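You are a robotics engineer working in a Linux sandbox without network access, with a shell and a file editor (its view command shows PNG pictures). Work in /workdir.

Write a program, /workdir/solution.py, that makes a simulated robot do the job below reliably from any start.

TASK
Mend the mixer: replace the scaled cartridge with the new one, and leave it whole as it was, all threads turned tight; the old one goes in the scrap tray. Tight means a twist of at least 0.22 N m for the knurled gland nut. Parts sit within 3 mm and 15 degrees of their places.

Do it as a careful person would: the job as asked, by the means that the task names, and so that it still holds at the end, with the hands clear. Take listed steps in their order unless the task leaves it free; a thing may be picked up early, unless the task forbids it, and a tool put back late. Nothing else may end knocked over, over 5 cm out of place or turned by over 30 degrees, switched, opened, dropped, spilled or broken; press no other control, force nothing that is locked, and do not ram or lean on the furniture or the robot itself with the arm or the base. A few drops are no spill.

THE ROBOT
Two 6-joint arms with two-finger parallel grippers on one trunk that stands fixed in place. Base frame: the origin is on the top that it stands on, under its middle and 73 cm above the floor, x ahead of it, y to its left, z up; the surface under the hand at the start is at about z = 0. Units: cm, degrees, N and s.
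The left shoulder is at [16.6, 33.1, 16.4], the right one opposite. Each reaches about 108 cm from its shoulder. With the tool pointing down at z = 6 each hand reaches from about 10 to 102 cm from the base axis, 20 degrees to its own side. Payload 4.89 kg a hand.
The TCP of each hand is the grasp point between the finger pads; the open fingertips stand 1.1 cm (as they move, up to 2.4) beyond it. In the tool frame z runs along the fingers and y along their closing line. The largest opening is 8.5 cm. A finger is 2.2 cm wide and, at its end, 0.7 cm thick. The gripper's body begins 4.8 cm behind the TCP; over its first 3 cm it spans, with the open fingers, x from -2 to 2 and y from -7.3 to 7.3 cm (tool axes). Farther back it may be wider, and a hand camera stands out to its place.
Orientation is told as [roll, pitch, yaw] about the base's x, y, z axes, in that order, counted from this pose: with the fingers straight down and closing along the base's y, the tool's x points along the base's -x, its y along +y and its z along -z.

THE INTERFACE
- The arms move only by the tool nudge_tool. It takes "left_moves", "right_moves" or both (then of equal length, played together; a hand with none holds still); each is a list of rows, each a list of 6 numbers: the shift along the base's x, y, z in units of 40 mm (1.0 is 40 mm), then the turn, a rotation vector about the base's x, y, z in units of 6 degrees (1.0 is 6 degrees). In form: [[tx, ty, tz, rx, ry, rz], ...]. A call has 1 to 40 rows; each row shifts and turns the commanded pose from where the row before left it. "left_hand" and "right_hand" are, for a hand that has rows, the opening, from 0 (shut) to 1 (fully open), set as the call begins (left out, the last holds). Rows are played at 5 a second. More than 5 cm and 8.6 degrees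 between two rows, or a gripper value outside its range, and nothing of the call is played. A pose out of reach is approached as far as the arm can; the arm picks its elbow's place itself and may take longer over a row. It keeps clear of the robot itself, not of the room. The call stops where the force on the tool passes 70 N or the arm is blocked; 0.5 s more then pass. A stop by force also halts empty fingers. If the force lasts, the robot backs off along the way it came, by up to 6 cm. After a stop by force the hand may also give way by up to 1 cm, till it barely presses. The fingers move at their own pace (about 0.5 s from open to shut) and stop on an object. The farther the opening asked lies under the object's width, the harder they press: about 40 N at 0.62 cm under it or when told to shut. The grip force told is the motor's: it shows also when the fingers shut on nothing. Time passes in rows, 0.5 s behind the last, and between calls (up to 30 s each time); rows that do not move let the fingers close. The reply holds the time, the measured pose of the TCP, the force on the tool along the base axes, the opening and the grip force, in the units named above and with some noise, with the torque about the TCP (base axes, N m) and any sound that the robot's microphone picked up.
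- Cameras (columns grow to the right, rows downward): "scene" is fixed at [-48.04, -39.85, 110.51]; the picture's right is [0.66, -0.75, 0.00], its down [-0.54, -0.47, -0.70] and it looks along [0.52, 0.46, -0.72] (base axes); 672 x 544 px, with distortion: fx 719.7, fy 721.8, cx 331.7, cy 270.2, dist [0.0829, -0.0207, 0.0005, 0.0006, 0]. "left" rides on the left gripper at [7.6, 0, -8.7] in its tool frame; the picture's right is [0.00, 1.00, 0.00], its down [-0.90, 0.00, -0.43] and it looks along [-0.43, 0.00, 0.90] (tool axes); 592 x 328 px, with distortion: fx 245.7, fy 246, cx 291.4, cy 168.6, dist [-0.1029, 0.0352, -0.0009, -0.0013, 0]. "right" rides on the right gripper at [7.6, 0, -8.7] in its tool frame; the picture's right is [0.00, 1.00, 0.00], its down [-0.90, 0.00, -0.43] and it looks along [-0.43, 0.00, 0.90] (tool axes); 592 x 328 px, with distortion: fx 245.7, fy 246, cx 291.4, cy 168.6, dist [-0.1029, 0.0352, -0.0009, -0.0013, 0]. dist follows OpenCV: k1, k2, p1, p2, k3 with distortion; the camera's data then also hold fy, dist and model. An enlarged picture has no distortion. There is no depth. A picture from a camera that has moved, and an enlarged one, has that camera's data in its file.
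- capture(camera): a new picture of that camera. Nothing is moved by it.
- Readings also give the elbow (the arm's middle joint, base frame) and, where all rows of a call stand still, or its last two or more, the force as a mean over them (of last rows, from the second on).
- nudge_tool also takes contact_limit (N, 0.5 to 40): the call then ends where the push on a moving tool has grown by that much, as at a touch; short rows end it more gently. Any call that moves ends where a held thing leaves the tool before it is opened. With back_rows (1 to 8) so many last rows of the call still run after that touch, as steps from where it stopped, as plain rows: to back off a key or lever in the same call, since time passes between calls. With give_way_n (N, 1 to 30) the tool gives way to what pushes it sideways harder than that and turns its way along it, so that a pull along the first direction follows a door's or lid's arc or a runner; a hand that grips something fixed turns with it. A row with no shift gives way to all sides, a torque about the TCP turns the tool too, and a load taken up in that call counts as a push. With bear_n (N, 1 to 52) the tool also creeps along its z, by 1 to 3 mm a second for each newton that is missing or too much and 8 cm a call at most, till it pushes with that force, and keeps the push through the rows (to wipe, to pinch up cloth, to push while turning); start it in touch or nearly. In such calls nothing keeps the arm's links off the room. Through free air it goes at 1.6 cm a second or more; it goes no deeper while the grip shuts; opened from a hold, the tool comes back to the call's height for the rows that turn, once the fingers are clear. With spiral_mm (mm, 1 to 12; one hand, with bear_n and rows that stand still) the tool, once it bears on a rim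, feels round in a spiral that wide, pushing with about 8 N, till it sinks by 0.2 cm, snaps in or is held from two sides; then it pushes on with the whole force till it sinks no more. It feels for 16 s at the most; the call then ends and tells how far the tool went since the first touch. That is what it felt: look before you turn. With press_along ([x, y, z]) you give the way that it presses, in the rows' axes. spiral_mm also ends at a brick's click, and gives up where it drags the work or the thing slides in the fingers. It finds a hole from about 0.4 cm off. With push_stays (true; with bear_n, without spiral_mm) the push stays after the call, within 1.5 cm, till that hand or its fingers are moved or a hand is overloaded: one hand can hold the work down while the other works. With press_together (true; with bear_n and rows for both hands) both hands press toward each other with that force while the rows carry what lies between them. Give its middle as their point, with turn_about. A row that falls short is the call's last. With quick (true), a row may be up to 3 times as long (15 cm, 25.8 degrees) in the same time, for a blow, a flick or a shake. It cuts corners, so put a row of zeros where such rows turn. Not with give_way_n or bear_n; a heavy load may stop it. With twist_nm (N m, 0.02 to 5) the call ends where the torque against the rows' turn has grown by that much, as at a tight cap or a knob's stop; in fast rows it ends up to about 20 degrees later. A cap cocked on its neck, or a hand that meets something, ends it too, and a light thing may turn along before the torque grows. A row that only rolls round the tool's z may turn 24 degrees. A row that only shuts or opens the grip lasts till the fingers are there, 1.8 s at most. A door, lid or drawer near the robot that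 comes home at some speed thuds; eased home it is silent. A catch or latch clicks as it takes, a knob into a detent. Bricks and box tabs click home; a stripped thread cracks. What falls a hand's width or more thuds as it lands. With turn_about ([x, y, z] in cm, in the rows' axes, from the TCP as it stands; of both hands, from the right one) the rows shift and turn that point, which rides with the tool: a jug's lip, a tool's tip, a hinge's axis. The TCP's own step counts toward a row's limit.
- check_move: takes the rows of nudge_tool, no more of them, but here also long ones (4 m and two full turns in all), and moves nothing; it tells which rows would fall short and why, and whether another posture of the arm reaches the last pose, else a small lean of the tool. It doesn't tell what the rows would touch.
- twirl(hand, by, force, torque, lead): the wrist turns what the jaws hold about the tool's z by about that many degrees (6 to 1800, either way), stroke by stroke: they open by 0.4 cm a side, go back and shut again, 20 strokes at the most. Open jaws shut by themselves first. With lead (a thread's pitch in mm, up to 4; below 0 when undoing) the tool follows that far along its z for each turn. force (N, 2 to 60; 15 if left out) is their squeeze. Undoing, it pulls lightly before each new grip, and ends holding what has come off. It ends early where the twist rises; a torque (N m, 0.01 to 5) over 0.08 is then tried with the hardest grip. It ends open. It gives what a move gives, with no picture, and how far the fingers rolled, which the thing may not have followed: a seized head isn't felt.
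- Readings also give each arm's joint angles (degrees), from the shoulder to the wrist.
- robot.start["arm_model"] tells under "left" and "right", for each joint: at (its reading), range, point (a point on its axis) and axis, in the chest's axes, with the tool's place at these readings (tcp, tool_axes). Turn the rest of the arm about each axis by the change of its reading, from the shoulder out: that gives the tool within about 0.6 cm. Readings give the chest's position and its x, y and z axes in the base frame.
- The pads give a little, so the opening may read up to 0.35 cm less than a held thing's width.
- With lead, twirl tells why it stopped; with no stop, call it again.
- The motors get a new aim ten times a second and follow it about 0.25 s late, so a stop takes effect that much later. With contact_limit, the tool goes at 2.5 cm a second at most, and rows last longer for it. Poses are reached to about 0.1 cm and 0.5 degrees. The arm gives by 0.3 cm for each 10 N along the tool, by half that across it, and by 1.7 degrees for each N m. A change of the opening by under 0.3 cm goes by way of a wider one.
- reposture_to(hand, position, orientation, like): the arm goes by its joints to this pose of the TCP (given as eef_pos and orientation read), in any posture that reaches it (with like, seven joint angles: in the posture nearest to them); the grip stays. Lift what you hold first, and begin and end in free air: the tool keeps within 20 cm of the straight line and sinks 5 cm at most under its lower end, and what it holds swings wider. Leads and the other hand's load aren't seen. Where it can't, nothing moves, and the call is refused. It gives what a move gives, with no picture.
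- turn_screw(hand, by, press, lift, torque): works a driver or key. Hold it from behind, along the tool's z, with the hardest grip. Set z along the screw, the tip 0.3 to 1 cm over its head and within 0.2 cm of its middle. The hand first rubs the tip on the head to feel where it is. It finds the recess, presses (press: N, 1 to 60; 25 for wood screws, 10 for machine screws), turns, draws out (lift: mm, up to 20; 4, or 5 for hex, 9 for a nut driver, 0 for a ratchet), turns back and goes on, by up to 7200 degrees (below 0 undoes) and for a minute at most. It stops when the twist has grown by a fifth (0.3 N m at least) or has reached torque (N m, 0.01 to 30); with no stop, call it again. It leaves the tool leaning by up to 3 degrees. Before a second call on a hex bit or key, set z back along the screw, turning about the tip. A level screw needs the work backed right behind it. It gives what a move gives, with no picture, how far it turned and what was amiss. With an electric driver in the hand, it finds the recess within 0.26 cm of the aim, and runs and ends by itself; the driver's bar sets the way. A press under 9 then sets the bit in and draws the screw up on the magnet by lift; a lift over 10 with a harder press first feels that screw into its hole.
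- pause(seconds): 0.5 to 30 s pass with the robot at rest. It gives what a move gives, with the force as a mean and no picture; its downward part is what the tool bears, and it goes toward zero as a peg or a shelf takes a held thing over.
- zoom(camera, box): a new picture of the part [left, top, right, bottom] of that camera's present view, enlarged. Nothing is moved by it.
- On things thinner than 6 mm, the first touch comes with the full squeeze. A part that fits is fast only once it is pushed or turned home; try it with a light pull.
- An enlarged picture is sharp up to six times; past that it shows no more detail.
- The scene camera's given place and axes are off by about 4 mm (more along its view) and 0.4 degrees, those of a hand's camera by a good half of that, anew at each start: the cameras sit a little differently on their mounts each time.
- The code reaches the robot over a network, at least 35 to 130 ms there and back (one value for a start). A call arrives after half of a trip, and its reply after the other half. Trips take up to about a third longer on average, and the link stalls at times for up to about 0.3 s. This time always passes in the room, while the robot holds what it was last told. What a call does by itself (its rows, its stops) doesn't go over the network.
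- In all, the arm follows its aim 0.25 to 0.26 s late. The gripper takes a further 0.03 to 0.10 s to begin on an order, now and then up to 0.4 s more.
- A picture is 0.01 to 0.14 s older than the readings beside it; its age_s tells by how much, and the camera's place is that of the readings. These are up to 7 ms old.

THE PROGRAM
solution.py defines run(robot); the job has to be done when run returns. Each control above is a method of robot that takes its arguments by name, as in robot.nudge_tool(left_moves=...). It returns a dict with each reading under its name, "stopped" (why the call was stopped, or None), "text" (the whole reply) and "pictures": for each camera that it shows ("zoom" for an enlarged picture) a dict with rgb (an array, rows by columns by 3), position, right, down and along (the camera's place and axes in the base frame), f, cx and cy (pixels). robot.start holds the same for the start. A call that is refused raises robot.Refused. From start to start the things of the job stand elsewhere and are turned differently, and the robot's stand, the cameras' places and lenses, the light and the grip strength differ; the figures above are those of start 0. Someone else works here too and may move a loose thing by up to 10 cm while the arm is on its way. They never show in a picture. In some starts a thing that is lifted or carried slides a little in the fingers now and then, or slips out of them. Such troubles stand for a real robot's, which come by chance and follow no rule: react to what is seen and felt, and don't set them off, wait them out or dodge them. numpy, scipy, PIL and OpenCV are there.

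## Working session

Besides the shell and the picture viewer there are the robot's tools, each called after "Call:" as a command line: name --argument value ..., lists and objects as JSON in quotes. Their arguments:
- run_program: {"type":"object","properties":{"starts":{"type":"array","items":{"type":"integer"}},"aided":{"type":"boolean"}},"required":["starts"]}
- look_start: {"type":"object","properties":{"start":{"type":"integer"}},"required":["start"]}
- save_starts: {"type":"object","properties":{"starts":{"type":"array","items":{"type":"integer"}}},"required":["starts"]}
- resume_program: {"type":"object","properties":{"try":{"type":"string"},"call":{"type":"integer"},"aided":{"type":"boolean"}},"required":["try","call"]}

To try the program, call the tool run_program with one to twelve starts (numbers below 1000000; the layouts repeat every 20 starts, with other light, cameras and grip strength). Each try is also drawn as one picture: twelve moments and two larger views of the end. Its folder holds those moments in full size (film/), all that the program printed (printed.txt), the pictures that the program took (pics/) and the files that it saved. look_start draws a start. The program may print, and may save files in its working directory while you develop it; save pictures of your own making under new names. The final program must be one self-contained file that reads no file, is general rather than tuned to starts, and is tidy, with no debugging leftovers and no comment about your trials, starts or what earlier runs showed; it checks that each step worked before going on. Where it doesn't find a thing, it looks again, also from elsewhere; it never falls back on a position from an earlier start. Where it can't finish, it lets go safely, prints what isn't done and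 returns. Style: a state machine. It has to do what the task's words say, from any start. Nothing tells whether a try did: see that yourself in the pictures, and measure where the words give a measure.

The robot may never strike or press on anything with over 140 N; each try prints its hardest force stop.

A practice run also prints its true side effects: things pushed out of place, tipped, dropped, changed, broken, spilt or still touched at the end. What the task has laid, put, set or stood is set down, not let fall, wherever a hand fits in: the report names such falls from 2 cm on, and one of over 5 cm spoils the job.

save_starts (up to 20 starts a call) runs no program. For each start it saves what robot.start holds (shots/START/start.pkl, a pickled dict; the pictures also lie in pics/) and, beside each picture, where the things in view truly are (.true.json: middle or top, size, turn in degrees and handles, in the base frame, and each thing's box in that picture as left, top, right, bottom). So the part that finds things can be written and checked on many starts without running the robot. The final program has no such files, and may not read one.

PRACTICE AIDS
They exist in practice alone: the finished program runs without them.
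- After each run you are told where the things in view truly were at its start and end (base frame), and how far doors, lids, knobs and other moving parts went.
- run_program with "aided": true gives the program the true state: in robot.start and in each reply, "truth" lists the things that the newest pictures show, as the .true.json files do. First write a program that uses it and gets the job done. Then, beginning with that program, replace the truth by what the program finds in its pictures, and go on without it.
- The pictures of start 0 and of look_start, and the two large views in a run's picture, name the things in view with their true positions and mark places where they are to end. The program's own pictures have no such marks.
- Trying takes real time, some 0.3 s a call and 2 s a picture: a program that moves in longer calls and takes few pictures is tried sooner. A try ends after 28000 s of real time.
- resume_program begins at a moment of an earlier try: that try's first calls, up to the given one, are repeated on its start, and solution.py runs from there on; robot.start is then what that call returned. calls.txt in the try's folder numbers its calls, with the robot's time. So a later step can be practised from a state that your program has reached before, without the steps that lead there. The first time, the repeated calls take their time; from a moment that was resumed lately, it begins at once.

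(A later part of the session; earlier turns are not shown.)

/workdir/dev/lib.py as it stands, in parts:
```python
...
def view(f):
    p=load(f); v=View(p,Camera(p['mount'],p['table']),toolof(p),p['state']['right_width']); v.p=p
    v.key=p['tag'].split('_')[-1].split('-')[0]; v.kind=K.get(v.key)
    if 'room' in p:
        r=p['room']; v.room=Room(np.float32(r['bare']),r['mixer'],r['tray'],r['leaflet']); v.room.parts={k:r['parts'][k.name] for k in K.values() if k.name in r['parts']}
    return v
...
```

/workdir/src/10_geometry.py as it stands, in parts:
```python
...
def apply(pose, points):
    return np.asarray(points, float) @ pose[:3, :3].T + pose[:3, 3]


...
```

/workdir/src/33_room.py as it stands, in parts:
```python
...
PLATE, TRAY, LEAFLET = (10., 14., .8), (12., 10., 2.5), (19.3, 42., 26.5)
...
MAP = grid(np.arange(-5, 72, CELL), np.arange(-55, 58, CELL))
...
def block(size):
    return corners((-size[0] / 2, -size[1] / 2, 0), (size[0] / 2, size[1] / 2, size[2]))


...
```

Call:
run_program --starts '[60,61,62,63,64,65,66,69,70,73,76,78]' --aided true

```text
start 60: the program ran to its end; ended at 651 s after 492 calls; force stops 0; side effects: none; picture: runs/028_start60/film.png
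truly, at the start (base frame, cm): new cartridge middle [9.2, 16.3, 3.2], turned 48.0 degrees; mixer lever middle [22.0, 20.0, 10.0], turned -90.0 degrees; chrome dome middle [24.0, 20.0, 6.9], turned -90.0 degrees; scrap tray top [25.0, -1.6, 0.4], turned 17.0 degrees; mixer leaflet middle [51.1, 28.3, 13.3], turned -95.0 degrees; scrap tray middle [25.0, -1.6, 1.3], turned 17.0 degrees
truly, at the end (base frame, cm): mixer lever middle [22.1, 20.0, 10.0], turned -90.0 degrees; chrome dome middle [24.0, 20.0, 6.9], turned -89.0 degrees; scaled cartridge middle [25.0, -1.7, 3.6], turned -89.0 degrees; scrap tray top [25.0, -1.6, 0.4], turned 17.0 degrees; mixer leaflet middle [51.1, 28.3, 13.3], turned -95.0 degrees; scrap tray middle [25.0, -1.6, 1.3], turned 17.0 degrees
[492] Done: the mixer is whole with its new cartridge, and the scaled one is in the tray.
[492] t 650.9 real 967 extra: ap gr li re ch ap gr li re ch ap gr li re ch ap gr li re ch ap ap sear:lever-mix#462 appr:lever-mix#467 gr

start 61: the program ran to its end; ended at 645 s after 474 calls; force stops 0; side effects: pressed on partition with the arm or base; picture: runs/028_start61/film.png
truly, at the start (base frame, cm): new cartridge middle [30.3, 0.4, 3.2], turned -23.0 degrees; mixer lever middle [22.0, 10.0, 10.0], turned -90.0 degrees; chrome dome middle [24.0, 10.0, 6.9], turned -90.0 degrees; mixer leaflet middle [49.1, 6.5, 13.3], turned -100.0 degrees
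truly, at the end (base frame, cm): new cartridge middle [24.0, 10.0, 7.2], turned -89.0 degrees; mixer lever middle [11.1, 21.0, 1.1], turned -90.0 degrees; knurled gland nut middle [24.0, 10.0, 6.9], turned -123.0 degrees; chrome dome middle [48.7, -24.1, 1.9], turned 68.0 degrees; scaled cartridge middle [20.5, -5.5, 3.6], turned -89.0 degrees; scrap tray top [20.3, -5.6, 0.4], turned -105.0 degrees; mixer leaflet middle [49.1, 6.5, 13.3], turned -100.0 degrees
[467] Gave up: the arm was stopped: stopped in row 5 (right hand): the arm was blocked (hand on something outside); the commanded pose is now the measured one.
[470] While letting go: the arm was stopped: stopped in row 2 (right hand): the arm was blocked (hand on something outside); the commanded pose is now the measured one.
[474] Not done: dome fitted to the mixer; lever fitted to the mixer.
[474] t 645.4 real 978 extra: ap gr li re ch ap gr li re ch ap gr li re ch se se set_:dome-mix#440 set_:dome-mix#444 set_:dome-mix#454 set_:dome-mix#460 set_:dome-mix#464

start 62: the program ran to its end; ended at 741 s after 550 calls; force stops 0; side effects: none; picture: runs/028_start62/film.png
truly, at the start (base frame, cm): new cartridge middle [30.2, 32.4, 3.2], turned 69.0 degrees; mixer lever middle [32.0, 20.0, 10.0], turned -90.0 degrees; chrome dome middle [34.0, 20.0, 6.9], turned -90.0 degrees; scrap tray top [18.8, 4.2, 0.4], turned 100.0 degrees; mixer leaflet middle [54.5, 21.1, 13.3], turned -76.0 degrees; scrap tray middle [18.8, 4.2, 1.3], turned 100.0 degrees
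truly, at the end (base frame, cm): new cartridge middle [34.0, 20.0, 7.2], turned -89.0 degrees; mixer lever middle [32.0, 20.0, 10.0], turned -89.0 degrees; chrome dome middle [34.0, 20.0, 6.9], turned -94.0 degrees; scaled cartridge middle [18.9, 4.1, 3.6], turned -89.0 degrees; scrap tray top [18.8, 4.2, 0.4], turned 100.0 degrees; mixer leaflet middle [54.5, 21.1, 13.3], turned -76.0 degrees; scrap tray middle [18.8, 4.2, 1.3], turned 100.0 degrees
[550] Done: the mixer is whole with its new cartridge, and the scaled one is in the tray.
[550] t 740.7 real 1105 extra: ap gr li re ch sear:ring-mix#240 ap ap gr li re ch ap gr li re ch ap gr li re ch ap gr li re ch

start 63: the program ran to its end; ended at 668 s after 493 calls; force stops 0; side effects: none; picture: runs/028_start63/film.png
truly, at the start (base frame, cm): new cartridge middle [32.2, -2.4, 3.2], turned 123.0 degrees; mixer lever middle [32.0, 15.0, 10.0], turned -90.0 degrees; chrome dome middle [34.0, 15.0, 6.9], turned -90.0 degrees; scrap tray top [24.5, -13.9, 0.4], turned -55.0 degrees; mixer leaflet middle [55.2, 19.3, 13.3], turned -74.0 degrees; scrap tray middle [24.5, -13.9, 1.3], turned -55.0 degrees
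truly, at the end (base frame, cm): new cartridge middle [34.0, 15.0, 7.2], turned 89.0 degrees; mixer lever middle [32.0, 15.0, 10.0], turned -90.0 degrees; chrome dome middle [34.0, 15.0, 6.9], turned -85.0 degrees; scaled cartridge middle [24.5, -13.9, 3.6], turned -90.0 degrees; scrap tray top [24.5, -13.9, 0.4], turned -55.0 degrees; mixer leaflet middle [55.2, 19.3, 13.3], turned -74.0 degrees; scrap tray middle [24.5, -13.9, 1.3], turned -55.0 degrees
[493] Done: the mixer is whole with its new cartridge, and the scaled one is in the tray.
[493] t 667.5 real 997 extra: ap gr li re ch reco:ring-mix#246 sear:ring-mix#249 ap gr li ap gr li re ch ap gr li re ch ap gr li re ch

start 64: the program ran to its end; ended at 714 s after 519 calls; force stops 0; side effects: none; picture: runs/028_start64/film.png
truly, at the start (base frame, cm): mixer lever middle [27.0, 10.0, 10.0], turned -90.0 degrees; chrome dome middle [29.0, 10.0, 6.9], turned -90.0 degrees; scrap tray top [28.6, -5.0, 0.4], turned 8.0 degrees; mixer leaflet middle [56.4, 0.1, 13.3], turned -88.0 degrees; scrap tray middle [28.6, -5.0, 1.3], turned 8.0 degrees
truly, at the end (base frame, cm): mixer lever middle [27.1, 10.1, 10.0], turned -90.0 degrees; chrome dome middle [29.0, 10.0, 6.9], turned -88.0 degrees; scaled cartridge middle [28.5, -5.0, 3.6], turned -88.0 degrees; scrap tray top [28.6, -5.0, 0.4], turned 8.0 degrees; scrap tray middle [28.6, -5.0, 1.3], turned 8.0 degrees; mixer leaflet middle [56.4, 0.1, 13.3], turned -88.0 degrees
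[519] Done: the mixer is whole with its new cartridge, and the scaled one is in the tray.
[519] t 714.2 real 1088 extra: ap gr li re ch ap gr li re ch ap gr li re ch ap gr li re ch sear:lever-mix#468 ap gr sear:lever-mix#482 ap appr:lever-mix#493 gr

start 65: the program ran to its end; ended at 752 s after 564 calls; force stops 0; side effects: none; picture: runs/028_start65/film.png
truly, at the start (base frame, cm): new cartridge middle [22.0, -6.4, 3.2], turned -164.0 degrees; mixer lever middle [32.0, 5.0, 10.0], turned -90.0 degrees; chrome dome middle [34.0, 5.0, 6.9], turned -90.0 degrees; scrap tray top [35.9, -16.3, 0.4], turned 29.0 degrees; mixer leaflet middle [60.2, 4.6, 13.3], turned -86.0 degrees; scrap tray middle [35.9, -16.3, 1.3], turned 29.0 degrees
truly, at the end (base frame, cm): mixer lever middle [32.1, 4.9, 10.0], turned -90.0 degrees; chrome dome middle [34.0, 5.0, 6.9], turned -90.0 degrees; scaled cartridge middle [35.9, -16.0, 3.6], turned -89.0 degrees; scrap tray top [35.9, -16.3, 0.4], turned 29.0 degrees; mixer leaflet middle [60.2, 4.6, 13.3], turned -86.0 degrees; scrap tray middle [35.9, -16.3, 1.3], turned 29.0 degrees
[564] Done: the mixer is whole with its new cartridge, and the scaled one is in the tray.
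[564] t 751.7 real 1138 extra: ap gr li re ch ap gr li re ch ap gr li sc ti re ch ap gr li re ch sear:lever-mix#534 ap gr li re ch

start 66: the program ran to its end; ended at 716 s after 550 calls; force stops 0; side effects: none; picture: runs/028_start66/film.png
truly, at the start (base frame, cm): new cartridge middle [14.9, 3.9, 3.2], turned -138.0 degrees; mixer lever middle [22.0, 20.0, 10.0], turned -90.0 degrees; chrome dome middle [24.0, 20.0, 6.9], turned -90.0 degrees; scrap tray top [27.2, -2.4, 0.4], turned 5.0 degrees; mixer leaflet middle [45.9, 20.9, 13.3], turned -88.0 degrees; scrap tray middle [27.2, -2.4, 1.3], turned 5.0 degrees
truly, at the end (base frame, cm): mixer lever middle [22.0, 20.0, 10.0], turned -90.0 degrees; chrome dome middle [24.0, 20.0, 6.9], turned -90.0 degrees; scaled cartridge middle [27.4, -2.0, 3.6], turned -90.0 degrees; scrap tray top [27.2, -2.4, 0.4], turned 5.0 degrees; mixer leaflet middle [45.9, 20.9, 13.3], turned -88.0 degrees; scrap tray middle [27.2, -2.4, 1.3], turned 5.0 degrees
[550] Done: the mixer is whole with its new cartridge, and the scaled one is in the tray.
[550] t 715.9 real 1109 extra: ap gr li re ch ap gr li re ch ap gr li re ch ap gr li re ch ap gr li re ch

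start 69: the program ran to its end; ended at 819 s after 708 calls; force stops 2, the hardest at 167 N; side effects: pressed on the robot itself with the arm or base; pressed on mixer table with the arm or base; picture: runs/028_start69/film.png
truly, at the start (base frame, cm): new cartridge middle [24.0, -29.6, 3.2], turned -174.0 degrees; mixer lever middle [27.0, 5.0, 10.0], turned -90.0 degrees; chrome dome middle [29.0, 5.0, 6.9], turned -90.0 degrees; scrap tray top [34.5, -26.9, 0.4], turned -87.0 degrees; mixer leaflet middle [53.3, 9.3, 13.3], turned -100.0 degrees; scrap tray middle [34.5, -26.9, 1.3], turned -87.0 degrees
truly, at the end (base frame, cm): chrome dome middle [29.8, 27.0, 1.9], turned -72.0 degrees; scaled cartridge middle [34.5, -26.5, 3.6], turned -89.0 degrees; scrap tray top [34.5, -26.9, 0.4], turned -87.0 degrees; mixer leaflet middle [53.3, 9.3, 13.3], turned -100.0 degrees
[707] Gave up: the arm was stopped: stopped in row 1 (right hand): the force on the tool passed its limit at 167 N (the readings are from after the stop); the commanded pose is now the measured one.
[708] While letting go: the arm was stopped: stopped in row 1 (right hand): the force on the tool passed its limit at 120 N (the readings are from after the stop); the commanded pose is now the measured one.
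[708] Not done: dome fitted to the mixer; lever fitted to the mixer.
[708] t 818.9 real 1372 extra: ap gr li re ch ap gr li re ch ap gr li sc ti re ch se se set_:dome-mix#587 reco:dome-mix#590 sear:dome-mix#593 ap gr li set_:dome-mix#609 ap

start 70: the program ran to its end; ended at 718 s after 504 calls; force stops 0; side effects: none; picture: runs/028_start70/film.png
truly, at the start (base frame, cm): new cartridge middle [9.9, 2.1, 3.2], turned 169.0 degrees; mixer lever middle [22.0, 15.0, 10.0], turned -90.0 degrees; chrome dome middle [24.0, 15.0, 6.9], turned -90.0 degrees; scrap tray top [18.9, -10.8, 0.4], turned -122.0 degrees; mixer leaflet middle [40.4, 19.2, 13.3], turned -86.0 degrees; scrap tray middle [18.9, -10.8, 1.3], turned -122.0 degrees
truly, at the end (base frame, cm): mixer lever middle [22.1, 15.0, 10.0], turned -90.0 degrees; chrome dome middle [24.0, 15.0, 6.9], turned -90.0 degrees; scaled cartridge middle [19.5, -10.4, 3.6], turned -89.0 degrees; scrap tray top [18.9, -10.8, 0.4], turned -122.0 degrees; mixer leaflet middle [40.4, 19.2, 13.3], turned -86.0 degrees; scrap tray middle [18.9, -10.8, 1.3], turned -122.0 degrees
[504] Done: the mixer is whole with its new cartridge, and the scaled one is in the tray.
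[504] t 717.7 real 1044 extra: ap gr li re ch ap gr li re ch ap gr li re ch ap gr li re ch ap gr li re ch

start 73: the program ran to its end; ended at 947 s after 753 calls; force stops 0; side effects: none; picture: runs/028_start73/film.png
truly, at the start (base frame, cm): new cartridge middle [40.3, 10.0, 3.2], turned -34.0 degrees; mixer lever middle [32.0, 10.0, 10.0], turned -90.0 degrees; chrome dome middle [34.0, 10.0, 6.9], turned -90.0 degrees; scrap tray top [29.6, -11.3, 0.4], turned -64.0 degrees; mixer leaflet middle [56.4, 3.5, 13.3], turned -97.0 degrees; scrap tray middle [29.6, -11.3, 1.3], turned -64.0 degrees
truly, at the end (base frame, cm): new cartridge middle [34.0, 10.0, 7.2], turned -90.0 degrees; mixer lever middle [32.0, 10.0, 10.0], turned -90.0 degrees; chrome dome middle [34.0, 10.0, 6.9], turned -85.0 degrees; scaled cartridge middle [29.6, -11.0, 3.6], turned -86.0 degrees; scrap tray top [29.6, -11.3, 0.4], turned -64.0 degrees; mixer leaflet middle [56.4, 3.5, 13.3], turned -97.0 degrees; scrap tray middle [29.6, -11.3, 1.3], turned -64.0 degrees
[753] Done: the mixer is whole with its new cartridge, and the scaled one is in the tray.
[753] t 946.9 real 1504 extra: sear:new-mix#196 ap gr sear:new-mix#212 ap gr appr:new-mix#242 grip:new-mix#249 li re ch ap gr li re ch ap sear:nut-mix#345 ap gr li sc ti sc ti re ch ap gr li re ch ap ap gr li re ch

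start 76: the program ran to its end; ended at 737 s after 533 calls; force stops 0; side effects: none; picture: runs/028_start76/film.png
truly, at the start (base frame, cm): new cartridge middle [31.0, 12.4, 3.2], turned -164.0 degrees; mixer lever middle [22.0, 5.0, 10.0], turned -90.0 degrees; chrome dome middle [24.0, 5.0, 6.9], turned -90.0 degrees; scrap tray top [20.1, -16.0, 0.4], turned -61.0 degrees; mixer leaflet middle [47.1, 2.7, 13.3], turned -88.0 degrees
truly, at the end (base frame, cm): mixer lever middle [22.1, 5.0, 10.0], turned -90.0 degrees; chrome dome middle [24.0, 5.0, 6.9], turned -89.0 degrees; scaled cartridge middle [20.0, -15.9, 3.6], turned -89.0 degrees; scrap tray top [20.1, -16.0, 0.4], turned -61.0 degrees; mixer leaflet middle [47.1, 2.7, 13.3], turned -88.0 degrees; scrap tray middle [20.1, -16.0, 1.3], turned -61.0 degrees
[533] Done: the mixer is whole with its new cartridge, and the scaled one is in the tray.
[533] t 736.5 real 1094 extra: ap gr li re ch ap gr li re ch ap gr li re ch ap gr li re ch ap ap gr li re ch

start 78: the program ran to its end; ended at 686 s after 492 calls; force stops 0; side effects: none; picture: runs/028_start78/film.png
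truly, at the start (base frame, cm): new cartridge middle [10.5, 0.4, 3.2], turned -16.0 degrees; mixer lever middle [27.0, 15.0, 10.0], turned -90.0 degrees; chrome dome middle [29.0, 15.0, 6.9], turned -90.0 degrees; scrap tray top [24.1, -9.5, 0.4], turned 41.0 degrees; mixer leaflet middle [48.6, 23.8, 13.3], turned -99.0 degrees; scrap tray middle [24.1, -9.5, 1.3], turned 41.0 degrees
truly, at the end (base frame, cm): mixer lever middle [27.0, 15.1, 10.0], turned -90.0 degrees; chrome dome middle [29.0, 15.0, 6.9], turned -89.0 degrees; scaled cartridge middle [23.8, -8.9, 3.6], turned -91.0 degrees; scrap tray top [24.1, -9.5, 0.4], turned 41.0 degrees; mixer leaflet middle [48.6, 23.8, 13.3], turned -99.0 degrees; scrap tray middle [24.1, -9.5, 1.3], turned 41.0 degrees
[492] Done: the mixer is whole with its new cartridge, and the scaled one is in the tray.
[492] t 686.4 real 989 extra: ap gr li re ch ap gr li re ch ap gr li re ch ap gr li re ch sear:lever-mix#438 ap ap gr li re ch
```

```bash
cd /workdir/runs; sed -n '/## APPROACH dome-mix 1/,$p' 028_start61/log.txt | cut -c1-220 | awk '!/check right/ || c++<6' | head -70; echo; sed -n '/## APPROACH dome-mix 1/,$p' 028_start69/log.txt | cut -c1-250 | awk '!/check right/ || c++<6' | head -100
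```

```text
## APPROACH dome-mix 1 t 562.6
## ODD dome 4.7 -30 -60 [20.79 25.32  2.73]
   check right hand would fall short: row 7 (row 7: the arm would meet the robot's body; short by 1.5 cm and 0.0 degrees; no clear posture reaches the last pose from her
   check right hand would fall short: row 7 (row 7: the arm would meet the robot's body; short by 1.5 cm and 0.0 degrees; no clear posture reaches the last pose from her
   check right hand would fall short: row 5, 8 (row 5: the arm would meet the other arm; short by 1.7 cm and 10.0 degrees; no clear posture reaches the last pose from he
   check right hand would fall short: row 6, 7, 8, 9 (row 6: the arm would meet the other arm; short by 2.8 cm and 17.0 degrees; no clear posture reaches the last pose f
   check right hand would fall short: row 6, 7, 8, 9, 10 (row 6: the arm would meet the other arm; short by 2.9 cm and 17.0 degrees; no clear posture reaches the last po
417 nudge {moves: 1} t=565.0 p=[23.99, 10.01, 15.96] o=[0.0, 0.0, 32.3] F=[-0.1, 0.2, -0.2] T=0.01 w=6.08 gf=0.0 
418 nudge {moves: 22, hand: 1.0} t=570.1 p=[20.41, 24.99, 16.15] o=[0.0, 30.0, -179.9] F=[0.2, -0.2, 1.0] T=0.03 w=8.5 gf=0.1 
419 nudge {moves: 3} t=571.3 p=[20.37, 24.96, 9.82] o=[0.1, 30.1, -179.9] F=[0.0, 0.1, -0.4] T=0.03 w=8.5 gf=0.0 
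420 zoom approach_dome-mix
##    refit dome 0.85 foot [20.76 24.84 -0.5 ] tilt 3 yaw 0 | err [-0.14 -0.05 -0.45] tilt 0 dyaw 0 (0.2s)
##    find_resting dome 0.86 foot [20.76 24.84 -0.49] tilt 3 yaw 0 | err [-0.14 -0.05 -0.45] tilt 0 dyaw 0 (2.1s)
421 nudge {moves: 4, hand: 0.79} t=575.3 p=[20.35, 24.98, 7.42] o=[0.1, 30.0, -179.9] F=[-0.5, 0.7, 0.5] T=0.0 w=6.67 gf=0.1 
422 zoom approach_dome-mix
##    refit dome 0.89 foot [20.74 24.88 -0.49] tilt 3 yaw 0 | err [-0.16 -0.01 -0.45] tilt 0 dyaw 0 (0.2s)
##    find_resting dome 0.84 foot [20.7  24.91 -0.38] tilt 4 yaw -0 | err [-0.16  0.01 -0.33] tilt 0 dyaw -0 (2.2s)
## GRIP dome-mix 1 t 575.3
423 nudge {moves: 1, hand: 0.79} t=578.8 p=[20.25, 24.91, 7.44] o=[0.0, 30.0, -179.9] F=[-0.8, -0.6, -0.2] T=-0.02 w=6.67 gf=0.2 
424 nudge {moves: 18, contact_limit: 6} t=583.0 p=[20.31, 24.9, 2.21] o=[0.0, 30.0, -179.9] F=[0.2, -0.2, 0.4] T=-0.01 w=6.67 gf=0.0 
425 nudge {moves: 1, hand: 0.0} t=584.6 p=[20.23, 24.97, 2.43] o=[0.1, 30.1, -179.8] F=[-0.2, 1.8, 6.5] T=-0.04 w=4.71 gf=32.0 
## LIFT dome-mix 1 t 584.6
426 nudge {moves: 5} t=586.2 p=[20.33, 24.92, 3.68] o=[0.1, 30.2, -179.8] F=[-0.2, 0.1, -0.7] T=-0.05 w=4.71 gf=32.0 
427 nudge {moves: 9} t=588.8 p=[20.35, 24.85, 15.96] o=[0.1, 30.2, -179.8] F=[-0.1, -0.4, -1.4] T=0.01 w=4.71 gf=31.3 
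428 zoom lift_dome-mix
##    find_in_hand dome 0.68 foot [20.98 24.81 13.4 ] tilt 2 yaw -0 | err [-0.06 -0.07 -0.15] tilt 0 dyaw -0 (0.1s)
## SET_DOWN dome-mix 1 t 588.8
431 nudge {moves: 22} t=594.6 p=[21.66, 25.32, 15.99] o=[0.4, 28.9, 30.6] F=[0.0, 0.2, -1.2] T=0.0 w=4.71 gf=31.7 
432 capture set_down_dome-mix
## SET_DOWN dome-mix 2 t 594.6
435 nudge {moves: 9} t=597.8 p=[32.93, 23.72, 15.89] o=[0.4, 29.0, 90.9] F=[0.5, -0.2, -1.0] T=0.01 w=4.71 gf=31.3 
436 capture set_down_dome-mix
## SET_DOWN dome-mix 3 t 597.8
439 nudge {moves: 26} t=604.3 p=[30.89, -17.67, 15.99] o=[0.0, 28.5, -89.0] F=[0.5, -0.8, -1.1] T=0.01 w=4.71 gf=31.6 
440 capture set_down_dome-mix
## SET_DOWN dome-mix 4 t 604.3
443 nudge {moves: 5} t=606.5 p=[39.34, -21.48, 15.98] o=[0.0, 28.9, -59.4] F=[0.7, 0.2, -0.2] T=-0.01 w=4.71 gf=31.7 
444 capture set_down_dome-mix
## SET_DOWN dome-mix 5 t 606.5
   check right hand would fall short: row 5, 6 (row 5: joint 3 at its end (1 is at the shoulder); short by 4.9 cm and 11.0 degrees; another posture of the arm reaches th
451 nudge {moves: 4} t=609.5 p=[39.32, -21.43, 26.04] o=[0.1, 28.8, -59.5] F=[0.8, -0.1, -0.7] T=-0.02 w=4.71 gf=31.3 
452 nudge {moves: 14} t=613.0 p=[26.97, 30.35, 25.87] o=[0.0, 28.7, -89.1] F=[-0.6, 0.2, 0.2] T=-0.02 w=4.71 gf=31.9 
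453 nudge {moves: 4} t=614.5 p=[27.01, 30.36, 16.04] o=[0.1, 28.8, -89.1] F=[0.3, -0.1, -0.6] T=0.01 w=4.71 gf=31.3 
454 capture set_down_dome-mix
## SET_DOWN dome-mix 6 t 614.5
457 nudge {moves: 7} t=617.3 p=[26.86, 30.33, 31.91] o=[0.1, 28.8, -89.1] F=[0.1, 0.3, -1.5] T=0.02 w=4.71 gf=31.8 
458 nudge {moves: 15} t=621.0 p=[47.68, -23.31, 32.14] o=[0.3, 29.0, -29.1] F=[-0.8, 1.2, -1.1] T=0.03 w=4.71 gf=32.0 
459 nudge {moves: 7} t=623.0 p=[47.56, -23.32, 15.93] o=[0.2, 28.9, -29.1] F=[0.2, 0.0, 1.1] T=0.02 w=4.71 gf=32.1 
460 capture set_down_dome-mix
## SET_DOWN dome-mix 7 t 623.0
463 nudge {moves: 5} t=625.3 p=[41.52, -28.83, 16.0] o=[0.4, 28.8, 1.1] F=[-1.0, 0.3, -0.4] T=0.02 w=4.71 gf=31.4 
464 capture set_down_dome-mix
## SET_DOWN dome-mix 8 t 625.3
467 nudge {moves: 5} t=628.5 p=[49.17, -24.76, 16.22] o=[-0.4, 29.7, -20.2] F=[0.5, 0.2, -0.7] T=-0.01 w=4.71 gf=31.4 the right wrist leant on something, up to 233 N | hardest press of base, trunk or arm so far: 215 N | 
## Gave up: the arm was stopped: stopped in row 5 (right hand): the arm was blocked (hand on something outside); the commanded pose is now the measured one.
470 nudge {moves: 2} t=631.1 p=[49.35, -24.33, 16.27] o=[-0.5, 29.8, -22.7] F=[0.0, 0.6, -0.3] T=0.02 w=4.71 gf=31.6 the right wrist leant on something, up to 93 N | hardest press of base, trunk or arm so far: 215 N | st
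## While letting go: the arm was stopped: stopped in row 2 (right hand): the arm was blocked (hand on something outside); the commanded pose is now the measured one.
471 nudge {moves: 40, contact_limit: 5} t=639.8 p=[49.35, -24.33, 4.24] o=[0.3, 29.9, -22.3] F=[0.1, 0.0, -1.1] T=0.0 w=4.71 gf=31.9 hardest press of base, trunk or arm so far: 215 N | stops so far: 2
472 nudge {moves: 11, contact_limit: 5} t=642.1 p=[49.35, -24.32, 2.47] o=[0.3, 29.9, -22.3] F=[0.0, 0.0, 0.1] T=0.01 w=4.71 gf=31.6 hardest press of base, trunk or arm so far: 215 N | stops so far: 2 | stopped in row 8 
473 nudge {moves: 1, hand: 0.79} t=643.1 p=[49.35, -24.32, 2.47] o=[0.3, 29.9, -22.3] F=[0.1, 0.9, 0.4] T=0.01 w=6.76 gf=0.1 hardest press of base, trunk or arm so far: 215 N | stops so far: 2
## RETIRE dome-mix 0 t 643.1
474 nudge {moves: 7, hand: 1.0} t=645.4 p=[49.56, -24.35, 30.09] o=[-0.1, 29.8, -22.5] F=[0.4, 0.3, 0.3] T=0.01 w=8.51 gf=0.0 hardest press of base, trunk or arm so far: 215 N | stops so far: 2
## Not done: dome fitted to the mixer; lever fitted to the mixer.
## t 645.4 real 978 extra: ap gr li re ch ap gr li re ch ap gr li re ch se se set_:dome-mix#440 set_:dome-mix#444 set_:dome-mix#454 set_:dome-mix#460 set_:dome-mix#464
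## {'nudge_tool': 264, 'check_move': 60, 'capture': 22, 'zoom': 70, 'pause': 50, 'check_move_no': 8}

## APPROACH dome-mix 1 t 711.1
## ODD dome 4.7 30 -30 [29.48 18.79  2.73]
564 nudge {moves: 1} t=712.5 p=[28.97, 5.02, 16.03] o=[0.2, 0.1, 9.8] F=[0.4, -0.4, -0.3] T=0.01 w=6.03 gf=0.1 head pan, tilt: [-13.0, 62.3]
565 nudge {moves: 8, hand: 1.0} t=714.7 p=[29.5, 18.74, 16.07] o=[-0.2, 30.0, -29.6] F=[-0.7, 0.0, -0.1] T=-0.01 w=8.5 gf=0.1 head pan, tilt: [-13.0, 62.3]
566 nudge {moves: 3} t=716.0 p=[29.49, 18.66, 9.77] o=[-0.1, 30.1, -29.5] F=[0.6, 0.1, 0.3] T=-0.01 w=8.5 gf=0.0 head pan, tilt: [-13.0, 62.3]
567 zoom approach_dome-mix
##    refit dome 0.85 foot [29.28 18.93 -0.48] tilt 3 yaw 0 | err [ 0.18 -0.03 -0.43] tilt 0 dyaw 0 (0.2s)
##    find_resting dome 0.85 foot [29.28 18.93 -0.48] tilt 3 yaw 0 | err [ 0.18 -0.03 -0.43] tilt 0 dyaw 0 (2.4s)
568 nudge {moves: 4, hand: 0.79} t=720.2 p=[29.6, 18.73, 7.27] o=[-0.1, 30.1, -29.5] F=[0.7, -0.4, -1.9] T=-0.05 w=6.71 gf=0.0 head pan, tilt: [-13.0, 62.3]
569 zoom approach_dome-mix
##    refit dome 0.90 foot [29.28 18.91 -0.48] tilt 3 yaw 0 | err [ 0.18 -0.05 -0.43] tilt 0 dyaw 0 (0.2s)
##    find_resting dome 0.84 foot [29.3  18.87 -0.39] tilt 4 yaw 0 | err [ 0.18 -0.06 -0.35] tilt 0 dyaw 0 (2.3s)
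## GRIP dome-mix 1 t 720.2
570 nudge {moves: 1, hand: 0.79} t=723.7 p=[29.6, 18.73, 7.29] o=[-0.1, 30.1, -29.5] F=[-0.2, 0.2, 0.5] T=-0.04 w=6.71 gf=0.0 head pan, tilt: [-13.0, 62.3]
571 nudge {moves: 17, contact_limit: 6} t=727.8 p=[29.68, 18.68, 2.18] o=[-0.1, 30.1, -29.5] F=[-0.6, 0.1, 0.7] T=-0.03 w=6.71 gf=0.2 head pan, tilt: [-13.0, 62.3]
572 nudge {moves: 1, hand: 0.0} t=729.3 p=[29.75, 18.64, 2.4] o=[0.1, 30.0, -29.5] F=[1.4, -1.9, 5.1] T=0.0 w=4.79 gf=25.9 head pan, tilt: [-13.0, 62.3]
## LIFT dome-mix 1 t 729.3
573 nudge {moves: 5} t=730.9 p=[29.61, 18.66, 3.73] o=[0.1, 30.0, -29.5] F=[1.6, -0.4, 1.3] T=0.03 w=4.79 gf=25.6 head pan, tilt: [-13.0, 62.3]
574 nudge {moves: 9} t=733.4 p=[29.65, 18.69, 15.88] o=[0.1, 30.0, -29.5] F=[0.6, -0.2, -1.0] T=0.03 w=4.79 gf=25.7 head pan, tilt: [-13.0, 62.3]
575 zoom lift_dome-mix
##    find_in_hand dome 0.72 foot [29.1  19.01 13.32] tilt 2 yaw 0 | err [ 0.03 -0.05 -0.13] tilt 0 dyaw 0 (0.2s)
## SET_DOWN dome-mix 1 t 733.4
578 nudge {moves: 13} t=737.3 p=[29.39, 19.63, 15.9] o=[0.0, 29.0, 60.7] F=[-0.7, -0.1, -0.6] T=-0.02 w=4.79 gf=25.7 head pan, tilt: [-13.0, 62.3]
579 capture set_down_dome-mix
## SET_DOWN dome-mix 2 t 737.3
582 nudge {moves: 13} t=741.0 p=[17.6, 14.67, 15.95] o=[0.1, 29.1, -29.5] F=[0.5, -0.6, -1.0] T=0.0 w=4.79 gf=25.6 head pan, tilt: [-13.0, 62.3]
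583 capture set_down_dome-mix
## SET_DOWN dome-mix 3 t 741.0
586 nudge {moves: 18} t=745.7 p=[37.13, 19.7, 15.95] o=[0.1, 29.0, 90.7] F=[-0.2, 0.3, -0.3] T=0.02 w=4.79 gf=24.9 head pan, tilt: [-13.0, 62.3]
587 capture set_down_dome-mix
## SET_DOWN dome-mix 4 t 745.7
590 nudge {moves: 13} t=749.3 p=[24.36, 22.43, 15.92] o=[-0.2, 29.0, 16.4] F=[-0.4, -0.4, -0.4] T=0.04 w=0.0 gf=21.0 head pan, tilt: [-13.0, 62.3] | heard: thud | stopped in row 13 (right hand): the held thing left the tool; the commanded pose is now
## RECOVER dome-mix 1 t 749.3
591 nudge {moves: 1, hand: 0.79} t=750.7 p=[24.37, 22.43, 15.89] o=[-0.2, 29.0, 16.5] F=[1.0, -0.4, 0.5] T=0.02 w=6.73 gf=0.0 head pan, tilt: [-13.0, 62.3]
592 nudge {moves: 1} t=751.5 p=[24.38, 22.43, 15.89] o=[-0.2, 29.0, 16.5] F=[0.7, 0.1, 1.4] T=0.02 w=6.73 gf=0.1 head pan, tilt: [-13.0, 62.3]
593 pause {seconds: 2} t=754.2 p=[24.38, 22.43, 15.89] o=[-0.2, 29.0, 16.5] F=[0.6, -0.8, -0.1] T=0.02 w=6.73 gf=0.1 head pan, tilt: [-13.0, 62.3]
## SEARCH dome-mix 1 t 754.2
595 nudge {moves: 5, hand: 1.0} t=755.9 p=[23.82, 22.19, 23.98] o=[0.0, 0.3, 16.4] F=[-0.2, 0.1, -0.7] T=-0.03 w=8.52 gf=0.1 head pan, tilt: [-13.0, 62.3]
596 capture search_dome-mix
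597 zoom search_dome-mix
##    find_resting dome 0.69 foot [28.11 26.26  2.39] tilt 90 yaw 106 | err [-0.03  0.1  -0.01] tilt 91 dyaw -0 (2.0s)
## APPROACH dome-mix 2 t 755.9
599 nudge {moves: 14, hand: 1.0} t=761.8 p=[27.18, 28.46, 15.98] o=[0.2, -29.9, -70.8] F=[0.5, -0.3, -0.7] T=-0.04 w=8.52 gf=0.1 head pan, tilt: [-13.0, 62.3]
600 nudge {moves: 3} t=763.0 p=[27.28, 28.48, 10.24] o=[0.1, -30.0, -70.7] F=[0.8, -0.2, -0.1] T=0.0 w=8.52 gf=0.1 head pan, tilt: [-13.0, 62.3]
601 zoom approach_dome-mix
##    refit dome 0.82 foot [28.13 26.19  2.39] tilt 90 yaw 106 | err [-0.02  0.03 -0.01] tilt 91 dyaw -0 (0.2s)
##    find_resting dome 0.82 foot [28.13 26.19  2.39] tilt 90 yaw 106 | err [-0.02  0.03 -0.01] tilt 91 dyaw -0 (2.4s)
602 nudge {moves: 3, hand: 0.79} t=767.1 p=[27.33, 28.43, 8.09] o=[0.1, -30.0, -70.7] F=[-0.2, -0.1, -1.2] T=0.05 w=6.7 gf=0.1 head pan, tilt: [-13.0, 62.3]
603 zoom approach_dome-mix
##    refit dome 0.79 foot [28.1  26.22  2.39] tilt 90 yaw 106 | err [-0.04  0.06 -0.01] tilt 91 dyaw -0 (0.3s)
##    find_resting dome 0.79 foot [28.1  26.22  2.39] tilt 90 yaw 106 | err [-0.04  0.06 -0.01] tilt 91 dyaw -0 (2.2s)
## GRIP dome-mix 2 t 767.1
604 nudge {moves: 1, hand: 0.79} t=770.6 p=[27.33, 28.45, 8.13] o=[0.1, -29.9, -70.7] F=[0.2, 0.8, 1.0] T=-0.01 w=6.7 gf=0.0 head pan, tilt: [-13.0, 62.3]
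605 nudge {moves: 17, contact_limit: 6} t=774.6 p=[27.25, 28.51, 3.23] o=[0.1, -30.0, -70.7] F=[-0.7, -0.1, 0.2] T=-0.02 w=6.7 gf=0.0 head pan, tilt: [-13.0, 62.3]
606 nudge {moves: 1, hand: 0.0} t=776.2 p=[27.25, 28.52, 3.25] o=[0.1, -29.9, -70.7] F=[0.3, 0.4, 0.2] T=0.01 w=4.72 gf=25.3 head pan, tilt: [-13.0, 62.3]
## LIFT dome-mix 2 t 776.2
607 nudge {moves: 5} t=777.8 p=[27.25, 28.49, 4.73] o=[0.1, -29.9, -70.7] F=[0.4, 1.3, -0.2] T=-0.01 w=4.72 gf=25.6 head pan, tilt: [-13.0, 62.3]
608 nudge {moves: 8} t=780.0 p=[27.36, 28.45, 15.95] o=[0.1, -29.9, -70.7] F=[-0.5, 0.6, -0.9] T=0.01 w=4.72 gf=25.9 head pan, tilt: [-13.0, 62.3]
609 zoom lift_dome-mix
##    find_in_hand dome 0.57 foot [28.16 26.2  15.08] tilt 93 yaw -71 | err [ 0.02  0.04 -0.02] tilt 93 dyaw 0 (0.1s)
## SET_DOWN dome-mix 5 t 780.0
   check right hand would fall short: row 9, 10, 11 (row 9: the arm would meet the other arm; short by 0.8 cm and 20.0 degrees; no clear posture reaches the last pose fr
   check right hand would fall short: row 8, 9, 10, 11 (row 8: joint 3 at its end (1 is at the shoulder); short by 0.6 cm and 20.0 degrees; no clear posture reaches the 
   check right hand would fall short: row 1, 2, 3, 4, 5, 6, 7, 8, 9, 10, 11 (row 1: the arm would meet the other arm; short by 0.6 cm and 0.0 degrees; no clear posture r
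   check right hand would fall short: row 2, 3, 4, 5, 6, 7, 8, 9, 10, 11, 12, 13 (row 2: the arm would meet the other arm; short by 6.6 cm and 0.0 degrees; no clear post
   check right hand would fall short: row 1, 2, 3, 4, 5, 6, 7, 8, 9, 10, 11, 12, 13 (row 1: the arm would meet the other arm; short by 2.6 cm and 0.0 degrees; no clear p
   check right hand would fall short: row 11 (row 11: the arm would meet the other arm; short by 10.4 cm and 0.0 degrees; no clear posture reaches the last pose from her
696 nudge {moves: 39} t=802.1 p=[24.17, 26.9, 16.01] o=[0.0, 63.1, 179.8] F=[-0.8, 0.4, 0.0] T=0.01 w=4.72 gf=25.4 head pan, tilt: [-13.0, 62.3]
697 capture set_down_dome-mix
698 zoom set_down_dome-mix
##    find_in_hand dome 0.80 foot [25.16 26.89 13.67] tilt 0 yaw -0 | err [-0.04 -0.01  0.02] tilt 0 dyaw -0 (0.2s)
699 nudge {moves: 8} t=804.8 p=[24.13, 26.92, 4.37] o=[-0.1, 63.1, 179.6] F=[0.6, -0.2, -0.9] T=-0.01 w=4.72 gf=26.0 head pan, tilt: [-13.0, 62.3]
700 nudge {moves: 5, contact_limit: 5} t=806.5 p=[24.09, 26.91, 2.94] o=[-0.1, 63.1, 179.6] F=[0.5, -0.1, -0.3] T=0.03 w=4.72 gf=25.9 head pan, tilt: [-13.0, 62.3]
701 nudge {moves: 18, contact_limit: 4} t=808.6 p=[24.17, 26.93, 2.37] o=[0.0, 63.1, 179.7] F=[0.1, -1.1, 0.7] T=0.01 w=4.72 gf=25.0 head pan, tilt: [-13.0, 62.3] | stopped in row 8 (right hand): CONTACT
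## RELEASE dome-mix 1 t 808.6
702 nudge {moves: 1, hand: 0.79} t=809.7 p=[24.26, 26.97, 2.29] o=[-0.1, 63.1, 179.6] F=[2.2, 3.1, -6.2] T=-0.11 w=6.7 gf=0.1 head pan, tilt: [-13.0, 62.3]
703 nudge {moves: 5} t=811.3 p=[24.28, 26.87, 8.21] o=[-0.1, 63.1, 179.5] F=[4.0, 6.6, -11.6] T=-0.15 w=6.65 gf=0.1 head pan, tilt: [-13.0, 62.3]
## CHECK dome-mix 1 t 811.3
704 zoom check_dome-mix
##    refit dome 0.82 foot [25.17 26.88 -0.  ] tilt 0 yaw -0 | err [-0.03 -0.02  0.05] tilt 0 dyaw -0 (0.2s)
## APPROACH dome-mix 3 t 811.3
706 nudge {moves: 4} t=813.5 p=[24.32, 27.02, 14.93] o=[-0.7, 63.3, 178.9] F=[5.3, 7.5, -15.2] T=-0.23 w=6.55 gf=0.2 right hand out of reach, approached as far as the arm can: row 4 (row 4: the arm would meet the robot's body; short by 0.7 cm and 0.0
707 nudge {moves: 28, hand: 1.0} t=815.0 p=[29.11, 29.33, 12.04] o=[-8.1, 66.1, 166.4] F=[36.1, 13.9, -42.1] T=0.54 w=5.68 gf=0.0 head pan, tilt: [-13.0, 62.3] | stops so far: 1, the hardest at 167 N | stopped in row 1 (right hand): the force on the 
## Gave up: the arm was stopped: stopped in row 1 (right hand): the force on the tool passed its limit at 167 N (the readings are from after the stop); the commanded pose is now the measured one.
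## RETIRE dome-mix 0 t 815.0
708 nudge {moves: 5, hand: 1.0} t=818.9 p=[32.68, 28.64, 17.3] o=[-94.2, 64.7, 88.8] F=[3.6, -0.7, 1.7] T=0.07 w=1.54 gf=0.1 right hand out of reach, approached as far as the arm can: row 1 (row 1: joint 5 at its end (1 is at the shoulder); short by 
## While letting go: the arm was stopped: stopped in row 1 (right hand): the force on the tool passed its limit at 120 N (the readings are from after the stop); the commanded pose is now the measured one.
## Not done: dome fitted to the mixer; lever fitted to the mixer.
## t 818.9 real 1372 extra: ap gr li re ch ap gr li re ch ap gr li sc ti re ch se se set_:dome-mix#587 reco:dome-mix#590 sear:dome-mix#593 ap gr li set_:dome-mix#609 ap
## {'nudge_tool': 298, 'check_move': 68, 'capture': 20, 'zoom': 76, 'check_move_no': 85, 'pause': 161}
```

View /workdir/runs/028_start61/film.png

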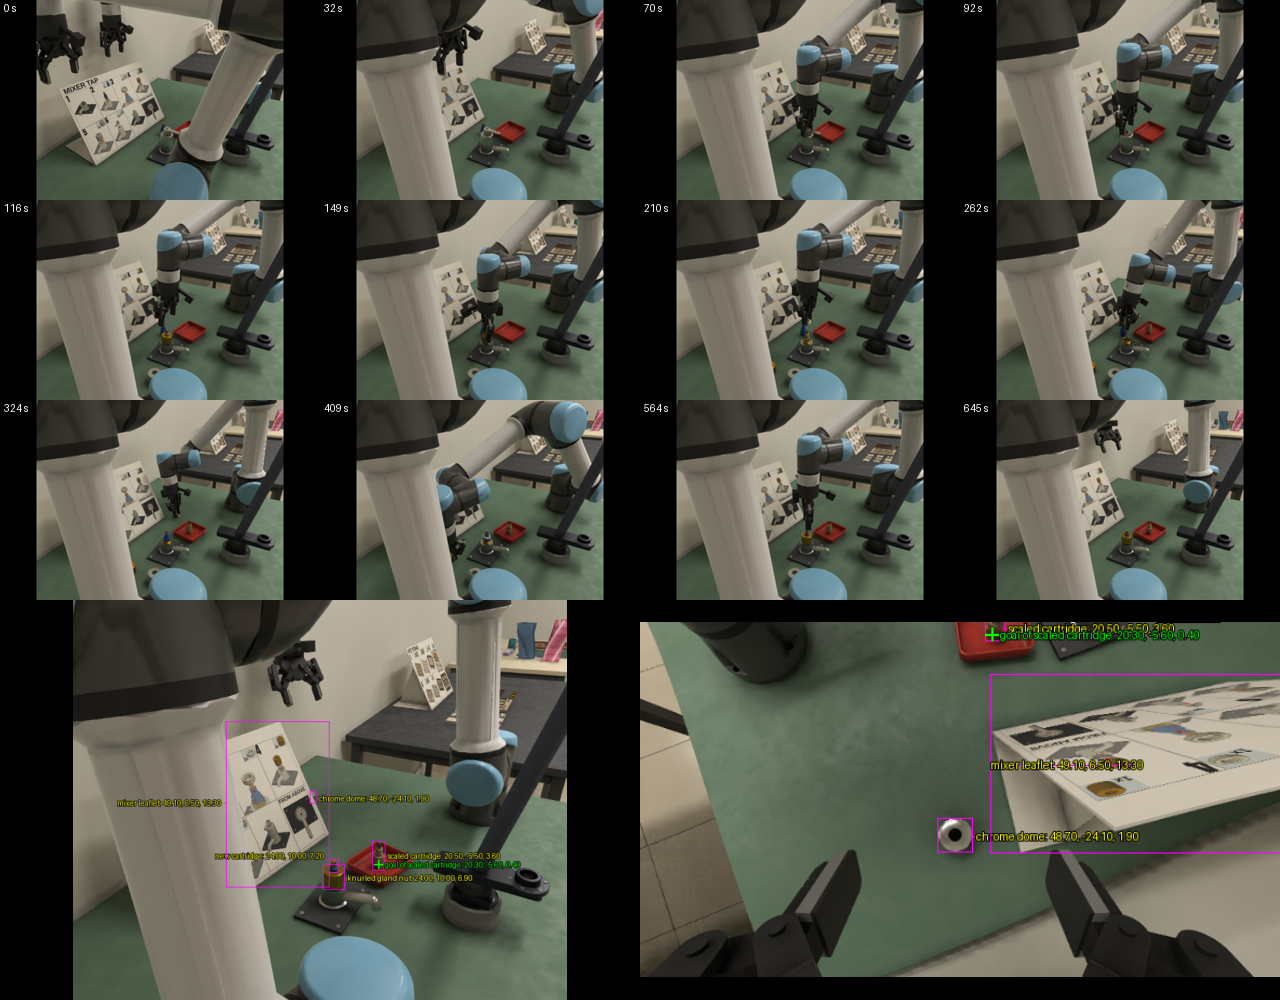

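```bash
cd /workdir/dev; python3 - <<'EOF'
from lib import *
import glob
ims=[]
for s in range(100,120):
    fs=sorted(glob.glob('/workdir/runs/02[57]_start%d/*_survey_*.pkl'%s))
    v=view(sorted(glob.glob('/workdir/runs/02[57]_start%d/*_approach_lever-tab.pkl'%s))[0]); b=v.room.bare
    xs=MAP[:,0,0][b.sum(1)>20]; ys=MAP[0,:,1][b.sum(0)>20]
    print(s,'x',xs.min(),xs.max(),'y',ys.min(),ys.max(),'leaflet far %.1f'%apply(v.room.leaflet,block(LEAFLET))[:,0].max())
    ims.append(np.hstack([cv2.resize(view(fs[i]).rgb,(237,131),interpolation=cv2.INTER_AREA) for i in (0,-1)]))
cv2.imwrite('/workdir/pics/a.png',np.vstack([np.hstack(ims[i:i+4]) for i in range(0,20,4)])[...,::-1])
EOF
```

```text
100 x -5.0 65.0 y -50.0 57.5 leaflet far 62.1
101 x -5.0 65.0 y -55.0 57.5 leaflet far 62.2
102 x -5.0 71.5 y -50.0 57.5 leaflet far 68.9
103 x -5.0 71.5 y -55.0 57.5 leaflet far 70.6
104 x -5.0 71.5 y -55.0 57.5 leaflet far 68.1
105 x -5.0 71.5 y -55.0 57.5 leaflet far 70.4
106 x -5.0 64.5 y -50.0 57.5 leaflet far 56.4
107 x -5.0 71.5 y -50.0 57.5 leaflet far 68.8
108 x -5.0 69.5 y -49.5 57.5 leaflet far 59.1
109 x -5.0 70.0 y -55.0 57.5 leaflet far 65.5
110 x -5.0 65.0 y -55.0 57.5 leaflet far 51.6
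111 x -5.0 71.5 y -55.0 57.5 leaflet far 65.6
112 x -5.0 71.5 y -55.0 57.5 leaflet far 70.6
113 x -5.0 71.5 y -55.0 57.5 leaflet far 69.0
114 x -5.0 69.5 y -55.0 57.5 leaflet far 66.4
115 x -5.0 65.0 y -55.0 57.5 leaflet far 59.2
116 x -5.0 65.0 y -55.0 57.5 leaflet far 57.4
117 x -5.0 71.5 y -55.0 57.5 leaflet far 71.3
118 x -5.0 70.0 y -55.0 57.5 leaflet far 61.0
119 x -5.0 71.5 y -50.0 57.5 leaflet far 69.8
```

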